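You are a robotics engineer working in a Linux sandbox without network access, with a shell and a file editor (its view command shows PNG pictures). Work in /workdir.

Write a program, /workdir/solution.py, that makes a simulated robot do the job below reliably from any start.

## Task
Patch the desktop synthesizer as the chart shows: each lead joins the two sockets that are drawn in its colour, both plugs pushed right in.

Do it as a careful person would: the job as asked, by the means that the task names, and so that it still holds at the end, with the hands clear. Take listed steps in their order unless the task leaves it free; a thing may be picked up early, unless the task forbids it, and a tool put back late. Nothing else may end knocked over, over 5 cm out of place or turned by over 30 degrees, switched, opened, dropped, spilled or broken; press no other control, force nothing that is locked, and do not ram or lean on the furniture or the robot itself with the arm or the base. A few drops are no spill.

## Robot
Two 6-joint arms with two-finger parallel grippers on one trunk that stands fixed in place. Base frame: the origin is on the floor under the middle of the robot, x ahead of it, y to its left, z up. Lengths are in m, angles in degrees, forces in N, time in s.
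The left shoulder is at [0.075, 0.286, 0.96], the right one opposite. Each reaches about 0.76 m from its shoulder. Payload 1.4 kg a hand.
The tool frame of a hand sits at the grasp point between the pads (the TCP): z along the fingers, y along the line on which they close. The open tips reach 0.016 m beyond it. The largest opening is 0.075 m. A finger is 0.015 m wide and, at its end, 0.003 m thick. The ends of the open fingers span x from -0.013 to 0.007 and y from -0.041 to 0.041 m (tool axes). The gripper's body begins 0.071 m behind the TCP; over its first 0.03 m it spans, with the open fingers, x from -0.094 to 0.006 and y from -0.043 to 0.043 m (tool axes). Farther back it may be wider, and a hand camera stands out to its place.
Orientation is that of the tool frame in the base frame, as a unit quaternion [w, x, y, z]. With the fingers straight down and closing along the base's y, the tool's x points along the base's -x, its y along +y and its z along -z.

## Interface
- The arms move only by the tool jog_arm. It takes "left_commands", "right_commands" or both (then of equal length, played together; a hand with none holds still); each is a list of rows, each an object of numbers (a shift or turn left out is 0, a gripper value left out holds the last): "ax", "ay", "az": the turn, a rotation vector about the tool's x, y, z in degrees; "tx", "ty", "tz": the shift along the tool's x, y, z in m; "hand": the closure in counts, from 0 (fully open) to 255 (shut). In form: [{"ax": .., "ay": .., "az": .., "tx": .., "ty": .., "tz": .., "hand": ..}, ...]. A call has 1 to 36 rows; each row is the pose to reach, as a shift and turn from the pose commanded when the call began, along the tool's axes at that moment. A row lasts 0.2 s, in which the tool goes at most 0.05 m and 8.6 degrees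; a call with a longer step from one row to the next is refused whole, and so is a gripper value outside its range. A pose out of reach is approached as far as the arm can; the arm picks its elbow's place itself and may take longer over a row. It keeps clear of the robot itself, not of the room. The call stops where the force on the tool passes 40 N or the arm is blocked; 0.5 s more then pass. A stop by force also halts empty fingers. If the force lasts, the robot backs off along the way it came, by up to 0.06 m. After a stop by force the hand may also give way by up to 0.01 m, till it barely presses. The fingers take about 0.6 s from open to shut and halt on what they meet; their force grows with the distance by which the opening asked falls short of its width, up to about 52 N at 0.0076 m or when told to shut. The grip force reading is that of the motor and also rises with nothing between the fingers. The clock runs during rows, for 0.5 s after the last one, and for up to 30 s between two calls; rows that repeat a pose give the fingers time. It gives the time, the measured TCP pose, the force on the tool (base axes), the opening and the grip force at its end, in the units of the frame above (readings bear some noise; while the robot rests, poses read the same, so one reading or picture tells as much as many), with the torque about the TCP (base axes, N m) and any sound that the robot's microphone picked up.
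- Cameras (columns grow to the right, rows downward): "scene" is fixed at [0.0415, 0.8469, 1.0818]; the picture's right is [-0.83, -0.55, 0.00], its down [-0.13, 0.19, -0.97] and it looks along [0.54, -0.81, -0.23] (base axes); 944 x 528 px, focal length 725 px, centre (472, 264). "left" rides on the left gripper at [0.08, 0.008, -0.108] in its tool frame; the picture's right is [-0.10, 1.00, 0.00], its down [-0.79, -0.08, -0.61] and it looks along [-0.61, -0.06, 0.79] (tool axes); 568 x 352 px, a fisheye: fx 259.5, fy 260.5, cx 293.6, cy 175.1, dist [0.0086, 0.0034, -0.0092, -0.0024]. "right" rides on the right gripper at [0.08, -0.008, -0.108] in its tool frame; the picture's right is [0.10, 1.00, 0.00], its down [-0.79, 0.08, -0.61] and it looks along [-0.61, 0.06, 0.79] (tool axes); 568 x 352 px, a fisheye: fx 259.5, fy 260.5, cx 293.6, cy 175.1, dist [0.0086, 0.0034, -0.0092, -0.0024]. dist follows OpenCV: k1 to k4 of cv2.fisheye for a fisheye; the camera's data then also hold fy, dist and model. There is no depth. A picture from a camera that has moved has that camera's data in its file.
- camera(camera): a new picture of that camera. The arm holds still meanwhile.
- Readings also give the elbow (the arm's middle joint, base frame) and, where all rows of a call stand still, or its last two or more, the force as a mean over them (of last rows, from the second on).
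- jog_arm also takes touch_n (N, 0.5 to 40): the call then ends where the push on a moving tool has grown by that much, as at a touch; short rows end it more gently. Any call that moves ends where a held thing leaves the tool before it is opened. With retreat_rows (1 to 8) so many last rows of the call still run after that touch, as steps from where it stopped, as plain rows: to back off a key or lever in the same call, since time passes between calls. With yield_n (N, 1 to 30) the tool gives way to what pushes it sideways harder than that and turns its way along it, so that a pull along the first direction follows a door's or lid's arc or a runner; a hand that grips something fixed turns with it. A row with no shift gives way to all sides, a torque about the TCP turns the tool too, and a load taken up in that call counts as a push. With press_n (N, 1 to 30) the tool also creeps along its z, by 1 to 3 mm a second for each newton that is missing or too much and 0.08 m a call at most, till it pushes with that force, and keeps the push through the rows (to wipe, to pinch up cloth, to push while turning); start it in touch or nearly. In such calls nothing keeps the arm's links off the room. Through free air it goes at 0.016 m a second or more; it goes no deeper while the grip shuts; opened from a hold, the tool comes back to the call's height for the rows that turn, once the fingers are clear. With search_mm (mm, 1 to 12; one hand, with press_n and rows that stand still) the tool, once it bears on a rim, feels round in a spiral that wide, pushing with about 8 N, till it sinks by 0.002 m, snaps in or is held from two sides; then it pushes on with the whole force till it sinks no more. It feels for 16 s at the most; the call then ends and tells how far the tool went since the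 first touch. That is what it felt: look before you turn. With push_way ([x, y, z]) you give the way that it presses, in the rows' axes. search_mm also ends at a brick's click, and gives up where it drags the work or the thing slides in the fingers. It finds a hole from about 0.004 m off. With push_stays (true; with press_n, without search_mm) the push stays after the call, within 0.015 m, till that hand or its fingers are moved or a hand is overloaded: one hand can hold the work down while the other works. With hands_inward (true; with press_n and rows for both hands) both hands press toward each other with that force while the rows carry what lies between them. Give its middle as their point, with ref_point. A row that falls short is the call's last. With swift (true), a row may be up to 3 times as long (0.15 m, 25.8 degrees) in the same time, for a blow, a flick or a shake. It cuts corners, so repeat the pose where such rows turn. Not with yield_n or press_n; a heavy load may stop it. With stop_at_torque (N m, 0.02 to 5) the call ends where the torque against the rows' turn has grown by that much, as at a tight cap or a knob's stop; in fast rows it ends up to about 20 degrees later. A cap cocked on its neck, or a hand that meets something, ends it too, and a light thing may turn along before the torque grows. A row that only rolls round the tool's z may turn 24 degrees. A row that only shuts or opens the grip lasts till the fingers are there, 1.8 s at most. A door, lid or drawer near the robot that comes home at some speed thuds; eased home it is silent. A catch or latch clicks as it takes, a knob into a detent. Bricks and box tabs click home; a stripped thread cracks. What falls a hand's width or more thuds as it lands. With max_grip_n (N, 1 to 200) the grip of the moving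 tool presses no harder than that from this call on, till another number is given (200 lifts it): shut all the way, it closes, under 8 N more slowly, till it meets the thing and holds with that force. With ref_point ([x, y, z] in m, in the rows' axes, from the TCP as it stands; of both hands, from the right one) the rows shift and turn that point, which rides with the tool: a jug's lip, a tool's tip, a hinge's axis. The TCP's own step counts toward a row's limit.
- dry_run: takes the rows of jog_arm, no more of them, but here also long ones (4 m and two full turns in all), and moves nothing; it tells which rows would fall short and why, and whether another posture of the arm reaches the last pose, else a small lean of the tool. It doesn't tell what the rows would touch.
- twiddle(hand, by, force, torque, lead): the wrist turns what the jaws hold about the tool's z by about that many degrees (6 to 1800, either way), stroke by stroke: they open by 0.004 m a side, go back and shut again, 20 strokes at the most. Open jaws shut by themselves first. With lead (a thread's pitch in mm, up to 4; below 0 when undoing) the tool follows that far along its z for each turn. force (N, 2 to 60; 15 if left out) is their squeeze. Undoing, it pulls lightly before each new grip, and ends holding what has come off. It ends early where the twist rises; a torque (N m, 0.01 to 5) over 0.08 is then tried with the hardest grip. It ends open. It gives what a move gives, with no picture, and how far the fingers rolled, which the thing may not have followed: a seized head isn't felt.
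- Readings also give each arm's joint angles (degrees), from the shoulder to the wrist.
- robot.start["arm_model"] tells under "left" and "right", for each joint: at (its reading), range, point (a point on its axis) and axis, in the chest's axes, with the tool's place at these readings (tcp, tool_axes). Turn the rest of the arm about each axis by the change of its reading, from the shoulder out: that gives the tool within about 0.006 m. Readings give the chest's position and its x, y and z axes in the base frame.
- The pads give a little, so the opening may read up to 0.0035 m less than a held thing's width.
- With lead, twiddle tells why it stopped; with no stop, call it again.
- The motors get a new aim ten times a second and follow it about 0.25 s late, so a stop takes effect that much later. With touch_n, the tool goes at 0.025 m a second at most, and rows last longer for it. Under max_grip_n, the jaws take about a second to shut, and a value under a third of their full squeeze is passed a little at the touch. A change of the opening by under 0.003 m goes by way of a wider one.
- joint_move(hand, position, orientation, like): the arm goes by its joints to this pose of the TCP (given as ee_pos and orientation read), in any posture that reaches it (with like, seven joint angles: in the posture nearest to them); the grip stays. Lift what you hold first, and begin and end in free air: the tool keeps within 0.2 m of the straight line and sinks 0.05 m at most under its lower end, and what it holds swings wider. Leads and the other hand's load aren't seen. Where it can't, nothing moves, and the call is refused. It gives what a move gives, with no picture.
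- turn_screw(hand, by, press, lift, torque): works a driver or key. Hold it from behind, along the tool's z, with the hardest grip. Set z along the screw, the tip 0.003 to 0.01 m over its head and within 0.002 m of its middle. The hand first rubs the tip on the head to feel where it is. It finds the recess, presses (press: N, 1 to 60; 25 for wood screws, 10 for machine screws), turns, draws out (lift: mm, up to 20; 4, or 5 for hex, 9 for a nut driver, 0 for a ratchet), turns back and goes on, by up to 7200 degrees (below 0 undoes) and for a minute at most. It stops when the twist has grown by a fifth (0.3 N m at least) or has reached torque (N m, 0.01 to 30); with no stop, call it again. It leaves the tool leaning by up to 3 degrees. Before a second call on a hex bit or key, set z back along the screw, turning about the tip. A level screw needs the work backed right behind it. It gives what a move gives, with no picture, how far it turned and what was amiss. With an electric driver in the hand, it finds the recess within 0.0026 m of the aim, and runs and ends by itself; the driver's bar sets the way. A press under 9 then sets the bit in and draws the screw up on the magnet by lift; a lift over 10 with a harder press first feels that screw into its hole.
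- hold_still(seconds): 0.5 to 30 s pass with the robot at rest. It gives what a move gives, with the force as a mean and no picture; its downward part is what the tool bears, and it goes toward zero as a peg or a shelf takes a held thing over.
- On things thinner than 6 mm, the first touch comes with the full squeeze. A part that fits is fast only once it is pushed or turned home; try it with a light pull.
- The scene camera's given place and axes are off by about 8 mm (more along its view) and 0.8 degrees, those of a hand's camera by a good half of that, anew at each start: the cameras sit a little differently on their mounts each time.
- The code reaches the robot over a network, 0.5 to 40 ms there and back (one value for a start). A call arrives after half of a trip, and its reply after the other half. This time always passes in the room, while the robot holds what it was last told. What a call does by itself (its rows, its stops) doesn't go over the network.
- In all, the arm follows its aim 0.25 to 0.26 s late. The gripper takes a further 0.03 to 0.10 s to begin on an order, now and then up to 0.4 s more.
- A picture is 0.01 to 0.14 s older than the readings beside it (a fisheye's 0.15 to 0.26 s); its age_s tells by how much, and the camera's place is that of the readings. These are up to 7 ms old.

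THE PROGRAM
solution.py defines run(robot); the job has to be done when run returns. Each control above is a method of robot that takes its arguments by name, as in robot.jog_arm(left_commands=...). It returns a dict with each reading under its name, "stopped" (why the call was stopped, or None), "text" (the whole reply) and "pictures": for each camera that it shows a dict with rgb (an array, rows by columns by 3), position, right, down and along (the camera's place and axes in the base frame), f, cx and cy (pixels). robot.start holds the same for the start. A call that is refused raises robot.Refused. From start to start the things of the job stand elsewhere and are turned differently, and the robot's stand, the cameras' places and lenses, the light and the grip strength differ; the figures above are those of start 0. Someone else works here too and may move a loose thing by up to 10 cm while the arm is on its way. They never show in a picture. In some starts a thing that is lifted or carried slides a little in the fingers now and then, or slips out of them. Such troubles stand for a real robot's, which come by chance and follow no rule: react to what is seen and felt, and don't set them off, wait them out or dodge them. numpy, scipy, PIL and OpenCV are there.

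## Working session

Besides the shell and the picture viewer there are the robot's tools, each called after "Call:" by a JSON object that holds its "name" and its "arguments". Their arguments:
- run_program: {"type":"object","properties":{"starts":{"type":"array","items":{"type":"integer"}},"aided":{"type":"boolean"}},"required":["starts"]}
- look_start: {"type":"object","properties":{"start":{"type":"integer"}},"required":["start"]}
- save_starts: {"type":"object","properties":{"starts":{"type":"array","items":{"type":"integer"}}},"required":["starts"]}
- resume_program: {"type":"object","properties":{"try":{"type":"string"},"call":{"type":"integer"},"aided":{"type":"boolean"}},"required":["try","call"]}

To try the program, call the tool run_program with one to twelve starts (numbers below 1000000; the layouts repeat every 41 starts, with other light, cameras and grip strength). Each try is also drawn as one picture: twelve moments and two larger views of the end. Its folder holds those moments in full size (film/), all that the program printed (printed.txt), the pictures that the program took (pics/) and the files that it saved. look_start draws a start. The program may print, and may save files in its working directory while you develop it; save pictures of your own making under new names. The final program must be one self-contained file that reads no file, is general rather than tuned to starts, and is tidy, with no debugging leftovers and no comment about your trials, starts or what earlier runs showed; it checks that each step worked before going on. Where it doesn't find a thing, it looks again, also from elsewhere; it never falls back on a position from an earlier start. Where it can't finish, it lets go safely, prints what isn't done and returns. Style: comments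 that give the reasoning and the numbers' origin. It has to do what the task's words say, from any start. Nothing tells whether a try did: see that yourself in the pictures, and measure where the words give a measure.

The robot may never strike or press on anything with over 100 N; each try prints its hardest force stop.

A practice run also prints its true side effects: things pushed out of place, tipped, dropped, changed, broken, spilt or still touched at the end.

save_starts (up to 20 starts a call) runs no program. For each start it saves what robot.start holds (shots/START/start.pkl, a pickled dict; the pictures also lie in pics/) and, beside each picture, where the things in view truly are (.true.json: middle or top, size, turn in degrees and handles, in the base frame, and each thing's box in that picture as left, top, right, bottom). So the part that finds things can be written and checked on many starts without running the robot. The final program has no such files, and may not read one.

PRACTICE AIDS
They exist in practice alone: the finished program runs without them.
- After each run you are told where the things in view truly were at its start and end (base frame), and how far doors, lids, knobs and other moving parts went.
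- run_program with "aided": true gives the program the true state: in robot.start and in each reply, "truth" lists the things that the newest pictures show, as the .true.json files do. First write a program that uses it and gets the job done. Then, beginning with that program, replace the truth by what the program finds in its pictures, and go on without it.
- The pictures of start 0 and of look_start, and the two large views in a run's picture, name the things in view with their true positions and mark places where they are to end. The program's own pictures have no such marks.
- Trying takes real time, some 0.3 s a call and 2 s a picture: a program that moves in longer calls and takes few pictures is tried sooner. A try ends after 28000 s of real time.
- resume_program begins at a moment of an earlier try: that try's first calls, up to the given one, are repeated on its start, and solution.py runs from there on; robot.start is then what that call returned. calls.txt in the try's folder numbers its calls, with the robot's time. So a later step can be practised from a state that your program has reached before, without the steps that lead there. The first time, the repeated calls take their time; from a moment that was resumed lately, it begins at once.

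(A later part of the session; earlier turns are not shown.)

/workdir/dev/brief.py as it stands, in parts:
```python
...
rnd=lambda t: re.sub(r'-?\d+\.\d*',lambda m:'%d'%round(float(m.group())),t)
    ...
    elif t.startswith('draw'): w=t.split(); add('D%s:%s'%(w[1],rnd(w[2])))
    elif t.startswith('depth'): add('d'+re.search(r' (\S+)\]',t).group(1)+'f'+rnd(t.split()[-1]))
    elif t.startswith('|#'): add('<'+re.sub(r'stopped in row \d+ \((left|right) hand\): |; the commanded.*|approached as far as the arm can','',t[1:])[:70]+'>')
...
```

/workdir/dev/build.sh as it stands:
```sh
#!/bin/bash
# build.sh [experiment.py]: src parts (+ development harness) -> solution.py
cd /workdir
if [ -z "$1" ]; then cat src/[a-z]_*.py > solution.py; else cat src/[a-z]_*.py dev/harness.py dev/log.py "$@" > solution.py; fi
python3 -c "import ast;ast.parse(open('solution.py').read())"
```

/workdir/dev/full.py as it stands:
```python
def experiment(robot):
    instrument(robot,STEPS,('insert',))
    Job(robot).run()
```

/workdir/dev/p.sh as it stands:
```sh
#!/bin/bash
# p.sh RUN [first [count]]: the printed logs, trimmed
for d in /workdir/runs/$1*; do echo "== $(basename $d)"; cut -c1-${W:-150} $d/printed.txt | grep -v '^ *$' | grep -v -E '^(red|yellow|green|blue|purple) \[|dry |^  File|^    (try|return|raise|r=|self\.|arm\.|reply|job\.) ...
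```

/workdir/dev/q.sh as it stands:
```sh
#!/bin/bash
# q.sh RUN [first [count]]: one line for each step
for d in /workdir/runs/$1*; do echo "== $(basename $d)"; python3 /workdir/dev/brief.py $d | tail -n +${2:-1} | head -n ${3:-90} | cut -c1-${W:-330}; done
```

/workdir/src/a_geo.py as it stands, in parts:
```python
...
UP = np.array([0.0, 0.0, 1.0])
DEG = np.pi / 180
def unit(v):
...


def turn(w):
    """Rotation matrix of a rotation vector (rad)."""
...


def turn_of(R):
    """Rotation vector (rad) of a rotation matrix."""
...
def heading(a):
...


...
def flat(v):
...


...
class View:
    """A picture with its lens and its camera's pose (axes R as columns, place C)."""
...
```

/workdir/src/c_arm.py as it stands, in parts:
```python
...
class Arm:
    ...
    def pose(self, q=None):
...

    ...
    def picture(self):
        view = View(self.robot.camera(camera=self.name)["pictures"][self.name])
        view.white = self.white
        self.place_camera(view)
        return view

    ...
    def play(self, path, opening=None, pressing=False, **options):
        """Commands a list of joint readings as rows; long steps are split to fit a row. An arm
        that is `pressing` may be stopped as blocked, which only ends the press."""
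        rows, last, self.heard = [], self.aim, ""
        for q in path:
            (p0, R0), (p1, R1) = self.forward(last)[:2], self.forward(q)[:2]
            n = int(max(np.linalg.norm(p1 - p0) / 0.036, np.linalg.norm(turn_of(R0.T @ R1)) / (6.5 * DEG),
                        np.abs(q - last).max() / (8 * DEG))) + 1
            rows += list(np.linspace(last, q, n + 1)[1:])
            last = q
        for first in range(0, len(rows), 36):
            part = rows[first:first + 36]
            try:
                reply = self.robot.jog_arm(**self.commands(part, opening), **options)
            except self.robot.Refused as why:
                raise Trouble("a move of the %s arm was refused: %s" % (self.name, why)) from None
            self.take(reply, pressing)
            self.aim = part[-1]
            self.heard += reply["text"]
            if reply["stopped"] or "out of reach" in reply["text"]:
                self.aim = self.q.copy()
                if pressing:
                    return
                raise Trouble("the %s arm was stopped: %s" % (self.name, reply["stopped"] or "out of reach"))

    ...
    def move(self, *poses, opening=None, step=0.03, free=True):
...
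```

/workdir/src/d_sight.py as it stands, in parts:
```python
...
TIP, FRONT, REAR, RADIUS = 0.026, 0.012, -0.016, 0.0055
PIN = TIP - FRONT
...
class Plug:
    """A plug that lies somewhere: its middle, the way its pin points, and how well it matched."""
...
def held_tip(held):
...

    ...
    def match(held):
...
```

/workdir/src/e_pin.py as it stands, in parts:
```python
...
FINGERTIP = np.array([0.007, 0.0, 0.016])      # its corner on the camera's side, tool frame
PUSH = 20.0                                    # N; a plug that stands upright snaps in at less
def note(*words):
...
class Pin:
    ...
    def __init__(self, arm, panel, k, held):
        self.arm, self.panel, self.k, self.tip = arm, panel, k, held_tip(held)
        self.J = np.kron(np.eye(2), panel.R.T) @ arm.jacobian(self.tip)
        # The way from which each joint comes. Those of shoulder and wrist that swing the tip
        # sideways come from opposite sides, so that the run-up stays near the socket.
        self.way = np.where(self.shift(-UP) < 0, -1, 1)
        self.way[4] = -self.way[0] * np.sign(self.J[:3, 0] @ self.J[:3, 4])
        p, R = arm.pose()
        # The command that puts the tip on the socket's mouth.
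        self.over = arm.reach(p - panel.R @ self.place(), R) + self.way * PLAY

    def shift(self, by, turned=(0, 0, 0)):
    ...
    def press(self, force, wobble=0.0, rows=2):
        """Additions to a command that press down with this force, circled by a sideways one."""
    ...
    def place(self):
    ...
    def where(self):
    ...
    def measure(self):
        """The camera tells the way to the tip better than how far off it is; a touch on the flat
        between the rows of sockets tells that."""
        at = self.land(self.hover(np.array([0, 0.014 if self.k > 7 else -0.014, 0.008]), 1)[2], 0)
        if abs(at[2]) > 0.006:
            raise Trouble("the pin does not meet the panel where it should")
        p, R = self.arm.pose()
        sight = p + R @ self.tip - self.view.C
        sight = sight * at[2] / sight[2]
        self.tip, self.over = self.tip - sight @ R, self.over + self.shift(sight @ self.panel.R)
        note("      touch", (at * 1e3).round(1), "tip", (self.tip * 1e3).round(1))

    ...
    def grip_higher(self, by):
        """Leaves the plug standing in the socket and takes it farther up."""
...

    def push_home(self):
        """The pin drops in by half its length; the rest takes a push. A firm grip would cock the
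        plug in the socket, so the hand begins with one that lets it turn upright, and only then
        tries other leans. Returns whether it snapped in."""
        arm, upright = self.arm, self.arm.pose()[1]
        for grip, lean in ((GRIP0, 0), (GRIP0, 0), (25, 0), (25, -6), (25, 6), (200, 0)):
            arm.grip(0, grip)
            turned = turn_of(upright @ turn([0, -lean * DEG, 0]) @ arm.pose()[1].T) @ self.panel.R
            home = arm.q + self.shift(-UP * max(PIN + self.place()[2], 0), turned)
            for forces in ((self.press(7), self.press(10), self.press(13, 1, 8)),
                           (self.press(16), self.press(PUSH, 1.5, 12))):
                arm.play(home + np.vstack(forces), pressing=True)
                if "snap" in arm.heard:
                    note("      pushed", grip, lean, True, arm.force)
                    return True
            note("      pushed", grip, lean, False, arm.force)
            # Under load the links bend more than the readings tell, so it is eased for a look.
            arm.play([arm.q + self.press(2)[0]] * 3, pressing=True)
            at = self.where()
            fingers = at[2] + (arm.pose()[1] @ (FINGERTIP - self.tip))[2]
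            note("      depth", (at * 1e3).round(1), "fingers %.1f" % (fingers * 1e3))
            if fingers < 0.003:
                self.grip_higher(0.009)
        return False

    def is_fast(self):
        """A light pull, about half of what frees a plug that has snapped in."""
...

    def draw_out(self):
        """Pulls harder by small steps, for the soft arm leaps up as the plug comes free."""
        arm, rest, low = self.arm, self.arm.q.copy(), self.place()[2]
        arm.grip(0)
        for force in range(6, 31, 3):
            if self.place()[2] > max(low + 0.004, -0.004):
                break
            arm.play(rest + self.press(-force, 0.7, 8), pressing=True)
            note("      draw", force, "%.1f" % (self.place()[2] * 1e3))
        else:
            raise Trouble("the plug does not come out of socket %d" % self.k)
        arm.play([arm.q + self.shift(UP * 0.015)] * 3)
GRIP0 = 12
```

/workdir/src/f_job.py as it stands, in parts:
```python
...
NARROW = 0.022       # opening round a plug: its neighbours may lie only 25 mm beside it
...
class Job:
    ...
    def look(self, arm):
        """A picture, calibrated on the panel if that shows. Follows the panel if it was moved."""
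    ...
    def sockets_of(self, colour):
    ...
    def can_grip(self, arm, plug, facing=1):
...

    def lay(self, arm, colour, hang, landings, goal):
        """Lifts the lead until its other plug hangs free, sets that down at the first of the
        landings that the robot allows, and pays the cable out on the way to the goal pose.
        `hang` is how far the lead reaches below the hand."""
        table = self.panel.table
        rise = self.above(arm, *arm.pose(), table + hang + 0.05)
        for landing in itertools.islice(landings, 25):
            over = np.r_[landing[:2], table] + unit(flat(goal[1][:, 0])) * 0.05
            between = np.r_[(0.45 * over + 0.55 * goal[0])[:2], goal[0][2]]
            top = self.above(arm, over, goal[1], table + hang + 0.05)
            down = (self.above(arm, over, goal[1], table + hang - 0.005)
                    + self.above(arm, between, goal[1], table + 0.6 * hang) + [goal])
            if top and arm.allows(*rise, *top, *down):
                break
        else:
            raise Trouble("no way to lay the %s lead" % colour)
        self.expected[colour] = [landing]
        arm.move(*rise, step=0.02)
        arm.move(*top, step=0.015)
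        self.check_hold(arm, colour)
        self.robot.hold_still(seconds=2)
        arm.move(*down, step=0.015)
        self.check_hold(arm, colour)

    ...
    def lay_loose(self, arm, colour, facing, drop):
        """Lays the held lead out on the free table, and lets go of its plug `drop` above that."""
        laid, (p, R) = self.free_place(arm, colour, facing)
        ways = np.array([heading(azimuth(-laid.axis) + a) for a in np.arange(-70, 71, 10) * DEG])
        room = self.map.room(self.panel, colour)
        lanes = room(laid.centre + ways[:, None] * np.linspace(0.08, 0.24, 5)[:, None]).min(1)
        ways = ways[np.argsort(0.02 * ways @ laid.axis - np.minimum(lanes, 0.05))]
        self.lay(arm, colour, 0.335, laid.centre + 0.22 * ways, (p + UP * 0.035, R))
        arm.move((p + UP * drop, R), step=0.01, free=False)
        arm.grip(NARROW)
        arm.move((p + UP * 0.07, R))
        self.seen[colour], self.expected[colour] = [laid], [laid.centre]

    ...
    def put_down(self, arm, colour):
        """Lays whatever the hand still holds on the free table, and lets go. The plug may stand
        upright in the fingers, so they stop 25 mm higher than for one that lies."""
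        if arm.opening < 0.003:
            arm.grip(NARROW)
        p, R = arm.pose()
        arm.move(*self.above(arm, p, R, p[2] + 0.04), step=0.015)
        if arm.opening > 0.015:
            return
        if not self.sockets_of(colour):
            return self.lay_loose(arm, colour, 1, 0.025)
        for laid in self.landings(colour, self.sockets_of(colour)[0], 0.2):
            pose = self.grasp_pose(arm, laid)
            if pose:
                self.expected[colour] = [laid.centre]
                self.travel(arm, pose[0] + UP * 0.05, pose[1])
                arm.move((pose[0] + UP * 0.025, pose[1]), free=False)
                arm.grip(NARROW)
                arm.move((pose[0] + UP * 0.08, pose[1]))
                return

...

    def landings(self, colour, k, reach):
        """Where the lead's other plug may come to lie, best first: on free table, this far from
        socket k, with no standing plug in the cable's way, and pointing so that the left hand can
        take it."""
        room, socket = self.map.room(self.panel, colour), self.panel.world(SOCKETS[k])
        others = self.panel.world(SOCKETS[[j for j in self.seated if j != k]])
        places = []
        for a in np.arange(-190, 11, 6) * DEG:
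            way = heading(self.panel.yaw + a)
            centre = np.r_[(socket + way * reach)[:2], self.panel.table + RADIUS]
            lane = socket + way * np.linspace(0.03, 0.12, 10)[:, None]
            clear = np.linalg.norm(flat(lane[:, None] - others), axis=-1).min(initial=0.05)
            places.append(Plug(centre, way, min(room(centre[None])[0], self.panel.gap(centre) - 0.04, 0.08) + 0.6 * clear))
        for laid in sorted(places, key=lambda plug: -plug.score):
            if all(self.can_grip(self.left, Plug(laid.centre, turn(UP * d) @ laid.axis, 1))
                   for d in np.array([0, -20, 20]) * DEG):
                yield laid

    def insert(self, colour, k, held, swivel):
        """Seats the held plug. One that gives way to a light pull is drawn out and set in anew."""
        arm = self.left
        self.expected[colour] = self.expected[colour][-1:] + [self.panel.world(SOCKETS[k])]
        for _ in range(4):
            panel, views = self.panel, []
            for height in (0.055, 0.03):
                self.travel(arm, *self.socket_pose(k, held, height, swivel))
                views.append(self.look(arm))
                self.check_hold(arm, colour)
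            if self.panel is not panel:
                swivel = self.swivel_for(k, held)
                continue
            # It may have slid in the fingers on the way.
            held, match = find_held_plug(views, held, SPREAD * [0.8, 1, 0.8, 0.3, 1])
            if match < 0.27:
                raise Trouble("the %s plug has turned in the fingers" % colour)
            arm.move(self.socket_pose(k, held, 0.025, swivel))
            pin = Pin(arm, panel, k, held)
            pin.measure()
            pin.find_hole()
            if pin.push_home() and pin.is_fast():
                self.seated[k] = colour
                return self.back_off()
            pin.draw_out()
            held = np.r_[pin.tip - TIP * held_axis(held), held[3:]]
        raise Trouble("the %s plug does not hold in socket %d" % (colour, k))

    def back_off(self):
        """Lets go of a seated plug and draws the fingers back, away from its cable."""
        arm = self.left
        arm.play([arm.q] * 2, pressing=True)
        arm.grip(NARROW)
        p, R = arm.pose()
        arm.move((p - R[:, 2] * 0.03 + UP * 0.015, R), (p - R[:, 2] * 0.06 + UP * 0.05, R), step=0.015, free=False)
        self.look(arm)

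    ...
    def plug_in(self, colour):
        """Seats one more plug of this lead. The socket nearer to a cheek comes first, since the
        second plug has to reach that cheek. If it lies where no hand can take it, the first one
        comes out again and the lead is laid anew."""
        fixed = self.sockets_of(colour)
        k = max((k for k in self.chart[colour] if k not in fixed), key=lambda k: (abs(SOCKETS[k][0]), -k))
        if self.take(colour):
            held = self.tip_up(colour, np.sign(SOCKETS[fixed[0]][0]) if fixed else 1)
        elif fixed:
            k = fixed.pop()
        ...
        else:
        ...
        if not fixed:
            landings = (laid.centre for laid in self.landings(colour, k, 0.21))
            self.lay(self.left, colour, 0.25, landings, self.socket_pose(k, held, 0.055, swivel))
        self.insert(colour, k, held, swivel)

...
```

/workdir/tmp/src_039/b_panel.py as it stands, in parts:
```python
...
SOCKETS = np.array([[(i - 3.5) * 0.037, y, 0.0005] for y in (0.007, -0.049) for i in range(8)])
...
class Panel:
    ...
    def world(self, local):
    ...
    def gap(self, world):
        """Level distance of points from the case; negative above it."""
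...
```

Call:
{"name": "run_program", "arguments": {"starts": [2,5], "aided": true}}

```text
start 2: the program ran to its end; ended at 1235 s after 889 calls; force stops 0; side effects: none; picture: runs/048_start2/film.png
truly, at the start (base frame, m): red patch lead middle [0.517, -0.058, 0.743]; red patch plug middle [0.346, -0.006, 0.745], turned -102.0 degrees; red patch plug middle [0.687, -0.109, 0.745], turned 77.0 degrees; blue patch lead middle [0.545, -0.185, 0.743]; blue patch plug middle [0.367, -0.185, 0.745], turned -85.0 degrees; blue patch plug middle [0.723, -0.185, 0.745], turned 94.0 degrees; green patch lead middle [0.545, -0.21, 0.743]; green patch plug middle [0.367, -0.21, 0.745], turned -84.0 degrees; green patch plug middle [0.723, -0.21, 0.745], turned 94.0 degrees; yellow patch lead middle [0.545, -0.235, 0.743]; yellow patch plug middle [0.367, -0.235, 0.745], turned -84.0 degrees; yellow patch plug middle [0.723, -0.235, 0.745], turned 95.0 degrees; purple patch lead middle [0.545, -0.26, 0.743]; purple patch plug middle [0.367, -0.26, 0.745], turned -84.0 degrees; purple patch plug middle [0.723, -0.26, 0.745], turned 95.0 degrees; desktop synthesizer middle [0.558, 0.255, 0.767], turned -86.0 degrees
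truly, at the end (base frame, m): red patch lead middle [0.58, 0.35, 0.834]; red patch plug middle [0.56, 0.348, 0.794], turned 3.0 degrees; red patch plug middle [0.506, 0.307, 0.794], turned -30.0 degrees; blue patch lead middle [0.577, 0.146, 0.834]; blue patch plug middle [0.573, 0.164, 0.794], turned -40.0 degrees; blue patch plug middle [0.514, 0.196, 0.794], turned 43.0 degrees; green patch lead middle [0.571, 0.234, 0.815]; green patch plug middle [0.568, 0.237, 0.794], turned 2.0 degrees; green patch plug middle [0.509, 0.27, 0.794], turned 131.0 degrees; yellow patch lead middle [0.556, 0.186, 0.808]; yellow patch plug middle [0.517, 0.16, 0.794], turned 4.0 degrees; yellow patch plug middle [0.57, 0.2, 0.794], turned -87.0 degrees; purple patch lead middle [0.557, 0.352, 0.815]; purple patch plug middle [0.557, 0.385, 0.794], turned -37.0 degrees; purple patch plug middle [0.501, 0.381, 0.794], turned 95.0 degrees; desktop synthesizer middle [0.558, 0.255, 0.767], turned -86.0 degrees

start 5: the program ran to its end; ended at 1026 s after 755 calls; force stops 0; side effects: none; picture: runs/048_start5/film.png
truly, at the start (base frame, m): red patch lead middle [0.449, -0.035, 0.743]; red patch plug middle [0.279, -0.086, 0.745], turned -69.0 degrees; red patch plug middle [0.62, 0.016, 0.745], turned 111.0 degrees; blue patch lead middle [0.414, -0.142, 0.743]; blue patch plug middle [0.238, -0.171, 0.745], turned -76.0 degrees; blue patch plug middle [0.589, -0.112, 0.745], turned 103.0 degrees; green patch lead middle [0.445, -0.21, 0.743]; green patch plug middle [0.267, -0.21, 0.745], turned -84.0 degrees; green patch plug middle [0.623, -0.21, 0.745], turned 94.0 degrees; yellow patch lead middle [0.445, -0.235, 0.743]; yellow patch plug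 middle [0.267, -0.235, 0.745], turned -84.0 degrees; yellow patch plug middle [0.623, -0.235, 0.745], turned 95.0 degrees; purple patch lead middle [0.445, -0.26, 0.743]; purple patch plug middle [0.267, -0.26, 0.745], turned -84.0 degrees; purple patch plug middle [0.623, -0.26, 0.745], turned 95.0 degrees; desktop synthesizer middle [0.427, 0.277, 0.767], turned -109.0 degrees
truly, at the end (base frame, m): red patch lead middle [0.452, 0.356, 0.815]; red patch plug middle [0.465, 0.362, 0.794], turned -17.0 degrees; red patch plug middle [0.4, 0.346, 0.795], turned -150.0 degrees; blue patch lead middle [0.41, 0.171, 0.849]; blue patch plug middle [0.404, 0.188, 0.794], turned -110.0 degrees; blue patch plug middle [0.363, 0.241, 0.794], turned 68.0 degrees; green patch lead middle [0.401, 0.267, 0.812]; green patch plug middle [0.428, 0.257, 0.794], turned -61.0 degrees; green patch plug middle [0.388, 0.311, 0.794], turned -157.0 degrees; yellow patch lead middle [0.408, 0.196, 0.81]; yellow patch plug middle [0.351, 0.206, 0.794], turned -65.0 degrees; yellow patch plug middle [0.416, 0.223, 0.794], turned -66.0 degrees; purple patch lead middle [0.498, 0.396, 0.819]; purple patch plug middle [0.478, 0.397, 0.795], turned -20.0 degrees; purple patch plug middle [0.425, 0.416, 0.794], turned 167.0 degrees; desktop synthesizer middle [0.427, 0.278, 0.767], turned -109.0 degrees
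```

```bash
cd /workdir; W=420 dev/q.sh 048
```

```text
== 048_start2
 ov
#22 purple pickr[0.354-0.244]/-178 ST lay pickl[0.420.075]/180 {l8[8 1 20]t90/0} tip {l12[-4 2 20]t9/23} h[-5 0 22]25 s.29 lay #82ins0 {l14[-5 0 20]t2/25} h[-5 0 22]26 s.48 T-2.1 L[0 0 -8] P12/0+12 pull-13.8,0.0,-10(794t2)
#107 purple ov pickl[0.3820.308]/-176 {l25[5 -2 14]t66/-0} tip {l29[-4 -1 15]t5/22} h[-6 0 16]29 s.43 #140ins8 {l31[-6 -1 14]t2/29} h[-6 0 15]29 s.41 T-1.2 L[-1 -1 -6] P12/0+13 pull-13.7,-0.0,-8(794t2)
#165 red pickl[0.355-0.003]/157 {l41[11 4 24]t90/1} tip {l45[-2 1 23]t11/23} h[-3 -1 24]21 s.31 lay #201ins1 {l47[-3 -1 22]t4/20} h[-4 -1 24]20 s.44 T-2.9 L[0 -1 -7] P12/0+13 pull-13.3,0.2,-9(794t2)
#226 red ov pickl[0.4830.538]/159 {l58[6 0 19]t90/-0} tip {l62[-4 -1 23]t7/22} h[-5 0 23]30 s.43 #260ins10 {l64[-5 0 23]t1/30} h[-6 0 24]30 s.44 T-1.7 L[-1 0 -6] P12/0+13 pull-13.6,0.2,-9(794t2)
#285 green pickr[0.353-0.195]/-178 ST lay pickl[0.420.075]/180 {l74[6 0 17]t72/-0} tip OFF:l76 {l78[-1 1 14]t16/23} h[-2 0 17]14 s.27 lay #346ins4 {l80[-1 -1 13]t4/14} h[-2 0 16]13 s.44 T-3.5 L[0 -1 -8] P12/0+13 pull-13.4,0.1,-9(794t2)
#373 green ov pickl[0.3980.195]/-175 {l92[6 -2 15]t66/-0} tip {l96[-6 1 19]t10/23} h[-6 0 18]29 s.34 #406ins11 {l98[-6 0 17]t1/29} h[-6 0 19]32 s.42 T-2. L[0 -2 -5] P12/0+17 pull-14.1,0.0,-10(794t3)
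#432 yellow pickr[0.352-0.219]/-178 ST lay pickl[0.360.075]/180 {l108[7 4 17]t73/-0} tip {l112[-1 1 15]t15/23} h[-3 0 18]15 s.29 lay #492ins14 {l114[-1 -1 14]t5/15} h[-2 0 18]16 s.37 T-4.7 L[1 0 0] L[-1 1 0] L[0 -3 0] L[1 3 0] L[-2 -2 -6] P12/0+18 pull-15.4,0.2,-9(794t1)
#534 yellow ov pickl[0.3740.308]/161 {l133[4 0 15]t70/-0} tip {l137[-3 0 18]t10/23} h[-4 0 18]27 s.32 #567ins5 {l139[-4 0 18]t2/27} h[-4 0 19]28 s.44 T-1.6 L[0 -1 -7] P12/0+13 pull-13.5,0.2,-10(794t2)
#592 blue pickr[0.352-0.171]/-178 ST lay pickl[0.4650.015]/180 {l149[9 2 22]t90/0} tip {l153[-3 0 21]t10/23} h[-4 -1 21]28 s.32 lay #653ins6 {l155[-5 -1 20]t2/28} h[-5 -1 22]29 s.49 T-1.7 L[0 -1 -7] P12/0+13 pull-13.5,0.4,-9(794t1)
#678 blue ov ov ov ov ov ov UNPLUG D6:-12 D9:-11 D12:-10 <#706 heard: pop> D15:59 lay #713ins6 {l175[-4 0 22]t0/27} h[-4 0 22]28 s.45 T-1.2 L[0 0 -8] P12/0+11 pull-13.7,1.5,-9(796t1) D6:-12 D9:-11 D12:-9 <#737 heard: pop> D15:71 {l183[-4 0 21]t0/28} h[-4 0 22]30 s.48 T-1.3 L[0 -2 -8] P12/0+12 pull-13.6,0.2,-10(794t1)
#763 blue ov ov ov ov ov ov UNPLUG D6:-12 D9:-12 D12:-11 <#791 heard: pop> D15:58 lay #798ins6 {l203[-3 -1 21]t1/27} h[-3 0 22]28 s.42 T-1.1 L[0 0 -8] P12/0+12 pull-13.6,0.2,-9(794t1)
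#823 blue ov pickl[0.497-0.018]/-158 {l214[13 1 21]t90/24} tip {l218[-5 1 22]t10/23} h[-5 -1 22]28 s.35 #857ins13 {l220[-6 0 21]t0/28} h[-5 -1 22]29 s.38 T-0.9 L[0 0 -7] P12/0+13 pull-13.8,0.1,-10(794t1) INSPECT
  inspect {0: 0.52, 8: 0.51, 1: 0.69, 10: 0.93, 4: 0.51, 11: 0.44, 14: 0.77, 5: 0.74, 6: 0.61, 13: 0.67}
  calls 889
== 048_start5
 ov
#18 purple pickr[0.271-0.258]/-179 ST lay pickl[0.2850.075]/180 {l7[5 2 18]t77/-0} tip OFF:l8 {l11[1 -2 17]t8/22} h[-3 0 19]17 s.43 lay #78ins0 {l13[-2 0 16]t3/17} h[0 0 14]16 s.38 T0.9 L[0 -1 -7] P12/0+13 pull-13.5,0.1,-10(794t2)
#103 purple ov pickl[0.3090.473]/167 {l24[6 3 16]t72/-0} tip {l28[-5 -2 22]t7/22} h[-4 0 21]29 s.41 #136ins8 {l30[-5 0 22]t0/29} h[-4 0 21]30 s.44 T-0.3 L[0 0 -7] P12/0+12 pull-13.7,-0.0,-9(794t1)
#161 red pickl[0.28-0.086]/-163 {l40[12 4 19]t90/0} tip {l44[-2 -2 21]t1/22} h[-3 0 21]23 s.53 lay #197ins1 {l46[-4 0 20]t1/24} h[-3 0 21]23 s.50 T-1.1 L[0 -1 -4] P12/0+19 pull-13.7,3.1,-6(797t0) D6:-10 D9:-9 <#221 heard: pop> D12:27 {l54[-3 1 21]t1/24} h[-3 0 20]25 s.64 T-0.8 L[0 0 -7] P12/0+10 pull-13.7,0.1,-10(794t1)
#247 red ov pickl[0.2990.378]/-174 {l65[4 0 16]t67/0} tip {l69[-1 -2 11]t6/22} h[-3 0 13]20 s.37 #280ins10 {l71[-1 0 9]t5/20} h[-1 0 11]18 s.46 T-2.5 L[-1 -1 -4] P12/0+10 pull-13.1,0.7,-9(795t3)
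#305 green pickr[0.27-0.209]/-179 ST lay pickl[0.2850.075]/180 {l81[9 1 21]t86/0} tip {l85[0 -1 18]t4/22} h[-3 0 21]20 s.45 lay #366ins4 {l87[-2 0 18]t3/20} h[-2 0 19]19 s.50 T-1.4 L[-1 -1 -4] P12/0+18 pull-14.6,0.1,-8(794t1)
#392 green ov pickl[0.2730.331]/164 {l98[7 4 15]t69/0} tip {l102[-5 -2 19]t11/22} h[-6 0 19]32 s.49 #425ins11 {l104[-7 0 18]t1/32} h[-6 0 19]33 s.58 T-0.8 L[0 0 -4] P12/0+14 pull-13.8,0.1,-8(794t0)
#450 yellow pickr[0.269-0.233]/-177 ST lay pickl[0.2850.075]/180 {l115[10 4 21]t85/0} tip {l119[0 -1 19]t5/22} h[-3 0 22]19 s.49 lay #514ins14 {l121[-1 0 18]t3/20} h[-3 0 23]23 s.46 T-3.7 L[-1 -2 -4] P12/0+16 pull-14.1,0.1,-10(794t3)
#540 yellow ov pickl[0.2840.389]/143 {l132[5 1 17]t73/-0} tip {l136[-6 -1 16]t11/22} h[-8 0 17]33 s.54 #573ins5 {l138[-6 0 15]t0/33} h[-8 0 16]34 s.54 T-1.5 L[0 0 -4] P12/0+12 pull-13.8,0.0,-6(794t1)
#598 blue pickr[0.241-0.17]/-169 ST lay pickl[0.2850.075]/180 {l148[9 2 19]t90/0} tip {l152[-2 -1 19]t3/22} h[-3 0 20]26 s.50 lay #664ins6 {l154[-3 0 19]t2/26} h[-3 0 20]26 s.54 T-1.8 L[0 -1 -4] P12/0+12 pull-13.5,0.1,-9(794t2)
#689 blue ov pickl[0.3130.023]/-167 {l165[11 4 20]t90/0} tip OFF:l167 {l169[-5 -1 22]t9/22} h[-5 0 21]30 s.48 #723ins13 {l171[-5 -1 21]t1/30} h[-5 0 22]31 s.52 T-1.2 L[0 0 -4] P12/0+8 pull-13.6,0.0,-8(794t2) INSPECT
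  inspect {0: 0.58, 8: 0.49, 1: 0.87, 10: 0.88, 4: 0.44, 11: 0.48, 14: 0.91, 5: 0.72, 6: 0.64, 13: 0.75}
  calls 755
```

```bash
cd /workdir; dev/p.sh 048_start2 1 2000 | sed -n '/#653/,/unplug/p' | grep -v hover | head -40; python3 - <<'EOF'
import pickle
L=pickle.load(open('runs/048_start2/log.pkl','rb'))
for e in L:
    if e['n'] in range(678,684) or e['n'] in range(763,769) or e['n'] in range(823,828):
        T=e['truth']; T=T['things'] if isinstance(T,dict) else T
        print(e['tag'],e['n'],[(t['centre'],t['yaw'],t['tilt']) for t in T if 'blue patch plug' in t['name']])
EOF
cat dev/pv.py | head -20
```

```text
#653  insert blue 6  0.00
#655      l154 21/26 46/57 h3 blu [-5.  -0.3 20.2] tilt 2 lean 29 z 867 @ins
#657      l155 21/25 46/57 h6 blu [-5.1 -1.1 20.4] tilt 2 lean 28 z 841 @ins
      held [-4.9 -0.6 21.7] [29.1 -0.5] score 0.49
#660      l156 23/28 44/60 h8 blu [-4.   0.1 20.2] tilt 2 lean 29 z 820 @ins
#662      l157 21/26 49/63 h6 blu [-4.3 -0.5 19.3] tilt 2 lean 29 z 808 @ins
      touch [ -0.7 -14.   -1.7] tip [ 9.  -0.7 41.7]
#664      l158 20/24 44/57 h6 blu [-3.9  0.1 20. ] tilt 2 lean 29 z 810 @ins
#666      l159 18/23 41/52 h5 blu [-4.3  0.1 20.3] tilt 2 lean 29 z 800 @ins
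      landed [ 0.1 -0.8 -7.2]
   |#668 heard: snap
      pushed 12 0 True [ 2.9 -1.8 13. ]
#670      l160 19/21 38/49 h6 blu [-4.3  0.2 20. ] tilt 2 lean 29 z 794 @ins
#672      l161 18/22 41/52 h5 blu [-3.9  0.2 20.2] tilt 1 lean 29 z 794 @ins
      pulled -13.5 0.4 -9
#677      l162 27/31 50/60 h6  @ins
#678 plug_in blue
#678  overview left [ 0.47  -0.005  0.747]
#680      l163 18/18 28/31 h4  @ove
#680  overview left [0.574 0.178 0.782]
#682      l164 25/27 60/66 h5 yel [22.4 -6.7 93.3] tilt 0 lean 9 z 794 @ove
#682  overview left [0.43  0.26  0.782]
#684      l165 5/5 25/28 h3  @ove
#684  overview left [0.485 0.464 0.782]
#686      l166 25/31 64/69 h4  @ove
#686  overview left [0.515 0.066 0.782]
#688      l167 6/6 40/46 h5  @ove
#688  overview left [0.59  0.272 0.782]
#690      l168 27/32 63/68 h6  @ove
#690  unplug 6
('left', 163) 680 [([0.573, 0.164, 0.794], -41.0, 0), ([0.509, -0.029, 0.745], 111.0, 90)]
('left', 164) 682 [([0.573, 0.164, 0.794], -41.0, 0), ([0.509, -0.029, 0.745], 111.0, 90)]
('left', 191) 765 [([0.572, 0.164, 0.794], -40.0, 1), ([0.567, -0.005, 0.745], 114.0, 90)]
('left', 192) 767 [([0.572, 0.164, 0.794], -40.0, 1), ([0.567, -0.005, 0.745], 114.0, 90)]
('left', 211) 825 [([0.573, 0.164, 0.794], -40.0, 0), ([0.494, -0.032, 0.745], 111.0, 90)]
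from hv import *
E=entries([sys.argv[1]],None); k=float(sys.argv[2]); n=int(sys.argv[3]); ims=[]
for w in sys.argv[4:]:
    for e in E:
        if e['tag'][0][0]+str(e['tag'][1])==w:
            im=cv2.imread(e['file'])[:300,40:530]; im=(255*(im/255.)**.75).astype(np.uint8); im=cv2.resize(im,None,fx=k,fy=k,interpolation=cv2.INTER_AREA)
            cv2.putText(im,w,(4,16),0,.55,(0,255,255),1); ims.append(im)
sheet(ims,n,'/workdir/tmp/a.png')
```

```bash
cd /workdir; cat > dev/landed.py <<'EOF'
import sys,glob,re,pickle,numpy as np
for d in sorted(sum([glob.glob('/workdir/runs/%s*'%r) for r in sys.argv[1:]],[])):
    L=pickle.load(open(d+'/log.pkl','rb')); lines=open(d+'/printed.txt').read().split('\n'); last=None; lay=False
    for i,l in enumerate(lines):
        if re.match(r'#\d+ +lay left \w+ 0.25',l): lay=True
        m=re.match(r'#(\d+) +insert (\w+) (\d+) +(\S+)',l)
        if m and lay: last=(m.group(2),int(m.group(3)),float(m.group(4))); lay=False
        m=re.match(r'#(\d+) +overview left \[(.*)\]',l)
        if m and last:
            n=int(m.group(1)); want=np.array(m.group(2).split(),float)
            e=[e for e in L if e['n']>n][0]; T=e['truth']; T=T['things'] if isinstance(T,dict) else T
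            sy=[t for x in L for t in (x['truth']['things'] if isinstance(x['truth'],dict) else x['truth']) if 'synth' in t['name']][-1]
            c,yaw=e['panel']; rot=lambda v,a:np.array([np.cos(a)*v[0]-np.sin(a)*v[1],np.sin(a)*v[0]+np.cos(a)*v[1]])
            k=last[1]; s=np.array([(k%8-3.5)*.037,.007 if k<8 else -.049])
            w=rot(want[:2]-c[:2],-yaw)-s
            for t in T:
                if last[0]+' patch plug' in t['name'] and t['tilt']>30:
                    g=rot(np.array(t['centre'][:2])-sy['centre'][:2],-np.radians(sy['yaw']))-s
                    h=(t['yaw']+90-sy['yaw']+180)%360-180
                    print(d[-8:],last,'want %4.0f deg'%np.degrees(np.arctan2(w[1],w[0])),'got %4.0f deg %.0f mm'%(np.degrees(np.arctan2(g[1],g[0])),np.linalg.norm(g)*1e3),'off',((g-w)*1e3).round(),'head %d tilt %d'%(h,t['tilt']),t['centre'])
            last=None
EOF
python3 dev/landed.py 039 048
```

```text
9_start2 ('purple', 0, 0.0) want  -70 deg got  -65 deg 185 mm off [ 6. 29.] head -85 tilt 63 [0.394, 0.295, 0.753]
9_start2 ('red', 1, 0.0) want -154 deg got -161 deg 155 mm off [41. 42.] head 77 tilt 90 [0.499, 0.491, 0.745]
9_start2 ('green', 4, 0.0) want  -82 deg got  -74 deg 180 mm off [20. 35.] head -111 tilt 68 [0.397, 0.176, 0.751]
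9_start2 ('yellow', 5, 0.0) want  -88 deg got  -78 deg 184 mm off [29. 31.] head -127 tilt 72 [0.392, 0.151, 0.749]
9_start2 ('blue', 6, 0.0) want  -82 deg got  -89 deg 190 mm off [-25.  18.] head -60 tilt 73 [0.382, 0.146, 0.749]
9_start5 ('purple', 0, 0.0) want  -94 deg got  -90 deg 164 mm off [14. 45.] head 80 tilt 67 [0.324, 0.454, 0.751]
9_start5 ('red', 1, 0.0) want  -76 deg got  -78 deg 175 mm off [-14.  33.] head 86 tilt 68 [0.292, 0.387, 0.751]
9_start5 ('green', 4, 0.0) want  -94 deg got  -92 deg 182 mm off [ 9. 27.] head -12 tilt 73 [0.258, 0.326, 0.749]
9_start5 ('blue', 6, 0.0) want  -22 deg got  -10 deg 207 mm off [ 9. 43.] head -59 tilt 90 [0.299, 0.009, 0.745]
8_start2 ('purple', 0, 0.0) want  -70 deg got  -67 deg 193 mm off [ 4. 20.] head -84 tilt 66 [0.385, 0.296, 0.752]
8_start2 ('red', 1, 0.0) want -154 deg got -161 deg 191 mm off [ 7. 31.] head 67 tilt 90 [0.485, 0.524, 0.746]
8_start2 ('green', 4, 0.0) want  -82 deg got  -76 deg 178 mm off [13. 36.] head -67 tilt 66 [0.397, 0.183, 0.751]
8_start2 ('yellow', 14, 0.0) want -136 deg got -138 deg 191 mm off [ 8. 19.] head 69 tilt 70 [0.379, 0.293, 0.75]
8_start2 ('blue', 6, 0.0) want  -34 deg got  -22 deg 202 mm off [13. 42.] head -73 tilt 90 [0.509, -0.029, 0.745]
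8_start2 ('blue', 6, 0.0) want  -34 deg got   -6 deg 168 mm off [ -7. 102.] head -70 tilt 90 [0.567, -0.005, 0.745]
8_start2 ('blue', 6, 0.0) want  -34 deg got  -26 deg 210 mm off [15. 27.] head -73 tilt 90 [0.494, -0.032, 0.745]
8_start5 ('purple', 0, 0.0) want  -94 deg got  -92 deg 182 mm off [ 7. 27.] head 43 tilt 72 [0.306, 0.465, 0.749]
8_start5 ('red', 1, 0.0) want  -70 deg got  -73 deg 169 mm off [-23.  36.] head 80 tilt 67 [0.295, 0.37, 0.751]
8_start5 ('green', 4, 0.0) want  -94 deg got  -94 deg 174 mm off [ 4. 36.] head 65 tilt 69 [0.267, 0.325, 0.75]
8_start5 ('yellow', 14, 0.0) want -136 deg got -139 deg 188 mm off [ 8. 23.] head 87 tilt 73 [0.281, 0.381, 0.749]
8_start5 ('blue', 6, 0.0) want  -22 deg got  -10 deg 197 mm off [-2. 43.] head -59 tilt 90 [0.307, 0.017, 0.746]
```

```bash
cd /workdir; python3 - <<'EOF'
p='src/e_pin.py'; s=open(p).read()
i=s.index("    def push_home("); j=s.index("    def draw_out(")
s=s[:i]+'''    def push_home(self):
        """The pin drops in by half its length; the rest takes a push. A firm grip would cock the
        plug in the socket, so the hand begins with one that lets it turn upright, and only then
        tries other leans. Returns whether it snapped in."""
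        arm, upright = self.arm, self.arm.pose()[1]
        forces = np.vstack([self.press(7), self.press(10), self.press(13, 1, 8), self.press(16),
                            self.press(PUSH, 1.5, 12)])
        for grip, lean in ((12, 0), (12, 0), (25, 0), (25, -6), (25, 6), (200, 0)):
            arm.grip(0, grip)
            turned = turn_of(upright @ turn([0, -lean * DEG, 0]) @ arm.pose()[1].T) @ self.panel.R
            arm.play(arm.q + self.shift(-UP * max(PIN + self.place()[2], 0), turned) + forces, pressing=True)
            note("      pushed", grip, lean, "snap" in arm.heard, arm.force)
            # Under load the links bend more than the readings tell, so it is eased for a look.
            arm.play([arm.q + self.press(2)[0]] * 3, pressing=True)
            at = self.where()
            fingers = at[2] + (arm.pose()[1] @ (FINGERTIP - self.tip))[2]
            note("      depth", (at * 1e3).round(1), "fingers %.1f" % (fingers * 1e3))
            if "snap" in arm.heard and at[2] < 0.0012 - PIN:
                break
            if fingers < 0.003:
                self.grip_higher(0.009)
        return "snap" in arm.heard

'''+s[j:]
s=s.replace("GRIP0 = 12\n","")
s=s.replace("if abs(at[2]) > 0.006:","if abs(at[2]) > 0.008:")
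s=s.replace('''        self.arm, self.panel, self.k, self.tip = arm, panel, k, held_tip(held)
''','''        self.arm, self.panel, self.k, self.tip = arm, panel, k, held_tip(held)
        arm.heard = ""
''')
open(p,'w').write(s)

p='src/c_arm.py'; s=open(p).read()
s=s.replace('''rows, last, self.heard = [], self.aim, ""''','''rows, last = [], self.aim''')
s=s.replace('''        view = View(self.robot.camera(camera=self.name)["pictures"][self.name])
''','''        reply = self.robot.camera(camera=self.name)
        self.heard += reply["text"]
        view = View(reply["pictures"][self.name])
''')
open(p,'w').write(s)

p='src/f_job.py'; s=open(p).read()
s=s.replace("if pin.push_home() and pin.is_fast():","if pin.push_home():")
s=s.replace("Seats the held plug. One that gives way to a light pull is drawn out and set in anew.","Seats the held plug. One that does not snap in is drawn out and set in anew.")
s=s.replace('''        arm.play([arm.q] * 2, pressing=True)
        arm.grip(NARROW)
        p, R = arm.pose()
        arm.move((p - R''','''        arm.grip(NARROW)
        p, R = arm.pose()
        arm.move((p - R''')
s=s.replace('''    def lay(self, arm, colour, hang, landings, goal):''','''    def lay(self, arm, colour, hang, behind, landings, goal):''')
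s=s.replace('''        `hang` is how far the lead reaches below the hand."""''','''        The free plug hangs `hang` below the hand, and `behind` it as seen from the camera."""''')
s=s.replace("unit(flat(goal[1][:, 0])) * 0.05","unit(flat(goal[1][:, 0])) * behind")
s=s.replace("self.lay(arm, colour, 0.335, laid","self.lay(arm, colour, 0.335, 0.05, laid")
s=s.replace('''            landings = (laid.centre for laid in self.landings(colour, k, 0.21))
            self.lay(self.left, colour, 0.25, landings,''','''            landings = (laid.centre for laid in self.landings(colour, k))
            self.lay(self.left, colour, 0.25, 0.08, landings,''')
s=s.replace("self.landings(colour, self.sockets_of(colour)[0], 0.2)","self.landings(colour, self.sockets_of(colour)[0])")
i=s.index("    def landings(self"); j=s.index("    def insert(self")
s=s[:i]+'''    def landings(self, colour, k):
        """Where the lead's other plug may come to lie, best first: on free table, as far from
        socket k as the cable allows, with no standing plug in the cable's way, and where the left
        hand can take it even if it lands somewhat off. Its pin points more to the front than
        away from the socket, since the cable is paid out from there."""
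        arm, panel, room = self.left, self.panel, self.map.room(self.panel, colour)
        socket, others = panel.world(SOCKETS[k]), panel.world(SOCKETS[[j for j in self.seated if j != k]])
        front, places = panel.yaw - np.pi / 2, []
        for a in np.arange(-96, 97, 6) * DEG:
            way = heading(front + a)
            centre = np.r_[(socket + 0.185 * way)[:2], panel.table + RADIUS]
            lane = socket + way * np.linspace(0.03, 0.12, 10)[:, None]
            clear = np.linalg.norm(flat(lane[:, None] - others), axis=-1).min(initial=0.05)
            worth = min(room(centre[None])[0], panel.gap(centre) - 0.03, 0.07) + 0.5 * clear
            places.append(Plug(centre, heading(front + 0.4 * a), worth))
        for laid in sorted(places, key=lambda plug: -plug.score):
            outward = unit(flat(laid.centre - arm.points[0]))
            if all(self.can_grip(arm, Plug(laid.centre + outward * far, turn(UP * off * DEG) @ laid.axis, 1))
                   for far, off in ((0, 0), (0, -20), (0, 20), (0.05, 0))):
                yield laid

'''+s[j:]
open(p,'w').write(s)
p='dev/brief.py'; s=open(p).read()
s=s.replace("+'f'+rnd(t.split()[-1]))","+'f'+rnd(t.split()[-1])+'('+lz+')')")
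open(p,'w').write(s)
EOF
sed -i 's/lay left \\w+ 0.25/lay left \\w+ 0.25/' dev/landed.py; cat dev/lay.py; python3 - <<'EOF'
import json,glob
for s in range(41):
    T={}
    for f in glob.glob('/workdir/shots/%d/pics/*.true.json'%s):
        j=json.load(open(f)); j=j['things'] if isinstance(j,dict) else j
        for t in j: T[(t['name'],tuple(t['centre']))]=t
    sy=[t for t in T.values() if 'synth' in t['name']][0]
    near={}
    for t in T.values():
        if 'plug' in t['name']:
            c=t['name'][0]
            if c not in near or t['centre'][0]<near[c][0]: near[c]=t['centre']
    print(s,'(%.2f %.2f %d)'%(*sy['centre'][:2],sy['yaw']),' '.join('%s%.0f,%.0f'%(c,v[0]*100,v[1]*100) for c,v in sorted(near.items())),end=' | ' if s%2==0 else '\n')
EOF
```

```text
import pickle,json,glob,sys,numpy as np
src=''.join(open(f).read() for f in sorted(glob.glob('/workdir/src/[a-z]_*.py'))); exec(src)
np.set_printoptions(precision=2,suppress=True,linewidth=200)
class Fake:
    def __init__(s,n): s.start=pickle.load(open('/workdir/shots/%d/start.pkl'%n,'rb'))
def truth(n):
    out={}
    for f in glob.glob('/workdir/shots/%d/pics/*.true.json'%n):
        d=json.load(open(f)); d=d['things'] if isinstance(d,dict) else d
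        for t in d: out[(t['name'],tuple(t['centre']))]=t
    return list(out.values())
def true_panel(n):
    sy=[t for t in truth(n) if 'synth' in t['name']][0]; return Panel([*sy['centre'][:2],.7815],sy['yaw']*DEG)
def all_panels():
    import os
    f='/workdir/tmp/panels.pkl'
    if not os.path.exists(f):
        out=[]
        for n in range(41):
            try: P=true_panel(n)
            except IndexError:
                P=find_panel(View(Fake(n).start['pictures']['scene']),np.array([0.58,0.2,0.78]),0.35,np.arange(-150,-29,5)*DEG)
            out.append((P.centre[:2],P.yaw))
        pickle.dump(out,open(f,'wb'))
    return [Panel([*c,.7815],y) for c,y in pickle.load(open(f,'rb'))]
0 (0.49 0.30 -86) b32,-15 g31,-20 p32,-26 r34,-1 y32,-24 | 1 (0.40 0.30 -68) b22,-18 g22,-21 p22,-26 r22,-14 y22,-24
2 (0.56 0.26 -86) b37,-18 g37,-21 p37,-26 r35,-1 y37,-24 | 3 (0.48 0.30 -76) b27,-18 g27,-21 p28,-27 r24,-15 y27,-24
4 (0.56 0.30 -101) b42,-18 g41,-14 p42,-26 r39,-8 y41,-23 | 5 (0.43 0.28 -109) b24,-17 g27,-21 p27,-26 r28,-9 y27,-24
6 (0.42 0.37 -81) b27,-8 g27,-11 p25,-16 r24,-1 y27,-14 | 7 (0.57 0.30 -72) b37,-18 g37,-21 p37,-26 r34,-13 y37,-24
8 (0.52 0.24 -75) b32,-14 g28,-18 p32,-26 r28,-7 y32,-24 | 9 (0.54 0.28 -87) b30,-18 g28,-21 p32,-26 r31,-6 y32,-24
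10 (0.44 0.42 -85) b26,-8 g24,3 p24,-17 r24,-3 y26,-11 | 11 (0.55 0.21 -81) b35,-20 g37,-31 p37,-36 r37,-13 y37,-34
12 (0.46 0.43 -103) b27,-8 g27,-11 p27,-16 r26,-2 y27,-14 | 13 (0.52 0.25 -85) b35,-15 g37,-21 p37,-26 r36,-4 y37,-24
14 (0.56 0.28 -102) b37,-18 g37,-21 p36,-26 r34,-13 y37,-24 | 15 (0.40 0.29 -103) b26,-17 g27,-21 p27,-26 r27,-6 y27,-24
16 (0.53 0.33 -107) b34,-4 g36,-15 p37,-21 r33,-8 y37,-18 | 17 (0.53 0.27 -95) b34,-21 g36,-25 p34,-32 r34,-12 y37,-28
18 (0.44 0.28 -98) b27,-24 g27,-26 p27,-31 r26,-13 y27,-28 | 19 (0.45 0.34 -102) b26,-4 g27,-11 p27,-16 r24,2 y27,-14
20 (0.44 0.30 -77) b24,-13 g27,-21 p27,-26 r27,-6 y27,-24 | 21 (0.54 0.31 -78) b37,-18 g37,-21 p37,-26 r34,-15 y37,-24
22 (0.48 0.41 -90) b32,-8 g32,-11 p32,-16 r29,1 y32,-14 | 23 (0.53 0.20 -77) b34,-17 g37,-26 p37,-31 r34,-20 y37,-28
24 (0.50 0.30 -83) b29,-12 g29,-9 p32,-21 r30,-4 y32,-18 | 25 (0.56 0.30 -67) b41,-8 g42,-16 p42,-21 r38,-2 y42,-18Traceback (most recent call last):
  File "<stdin>", line 7, in <module>
IndexError: list index out of range
```

```bash
cd /workdir; dev/build.sh dev/full.py
```

```text
(no output)
```

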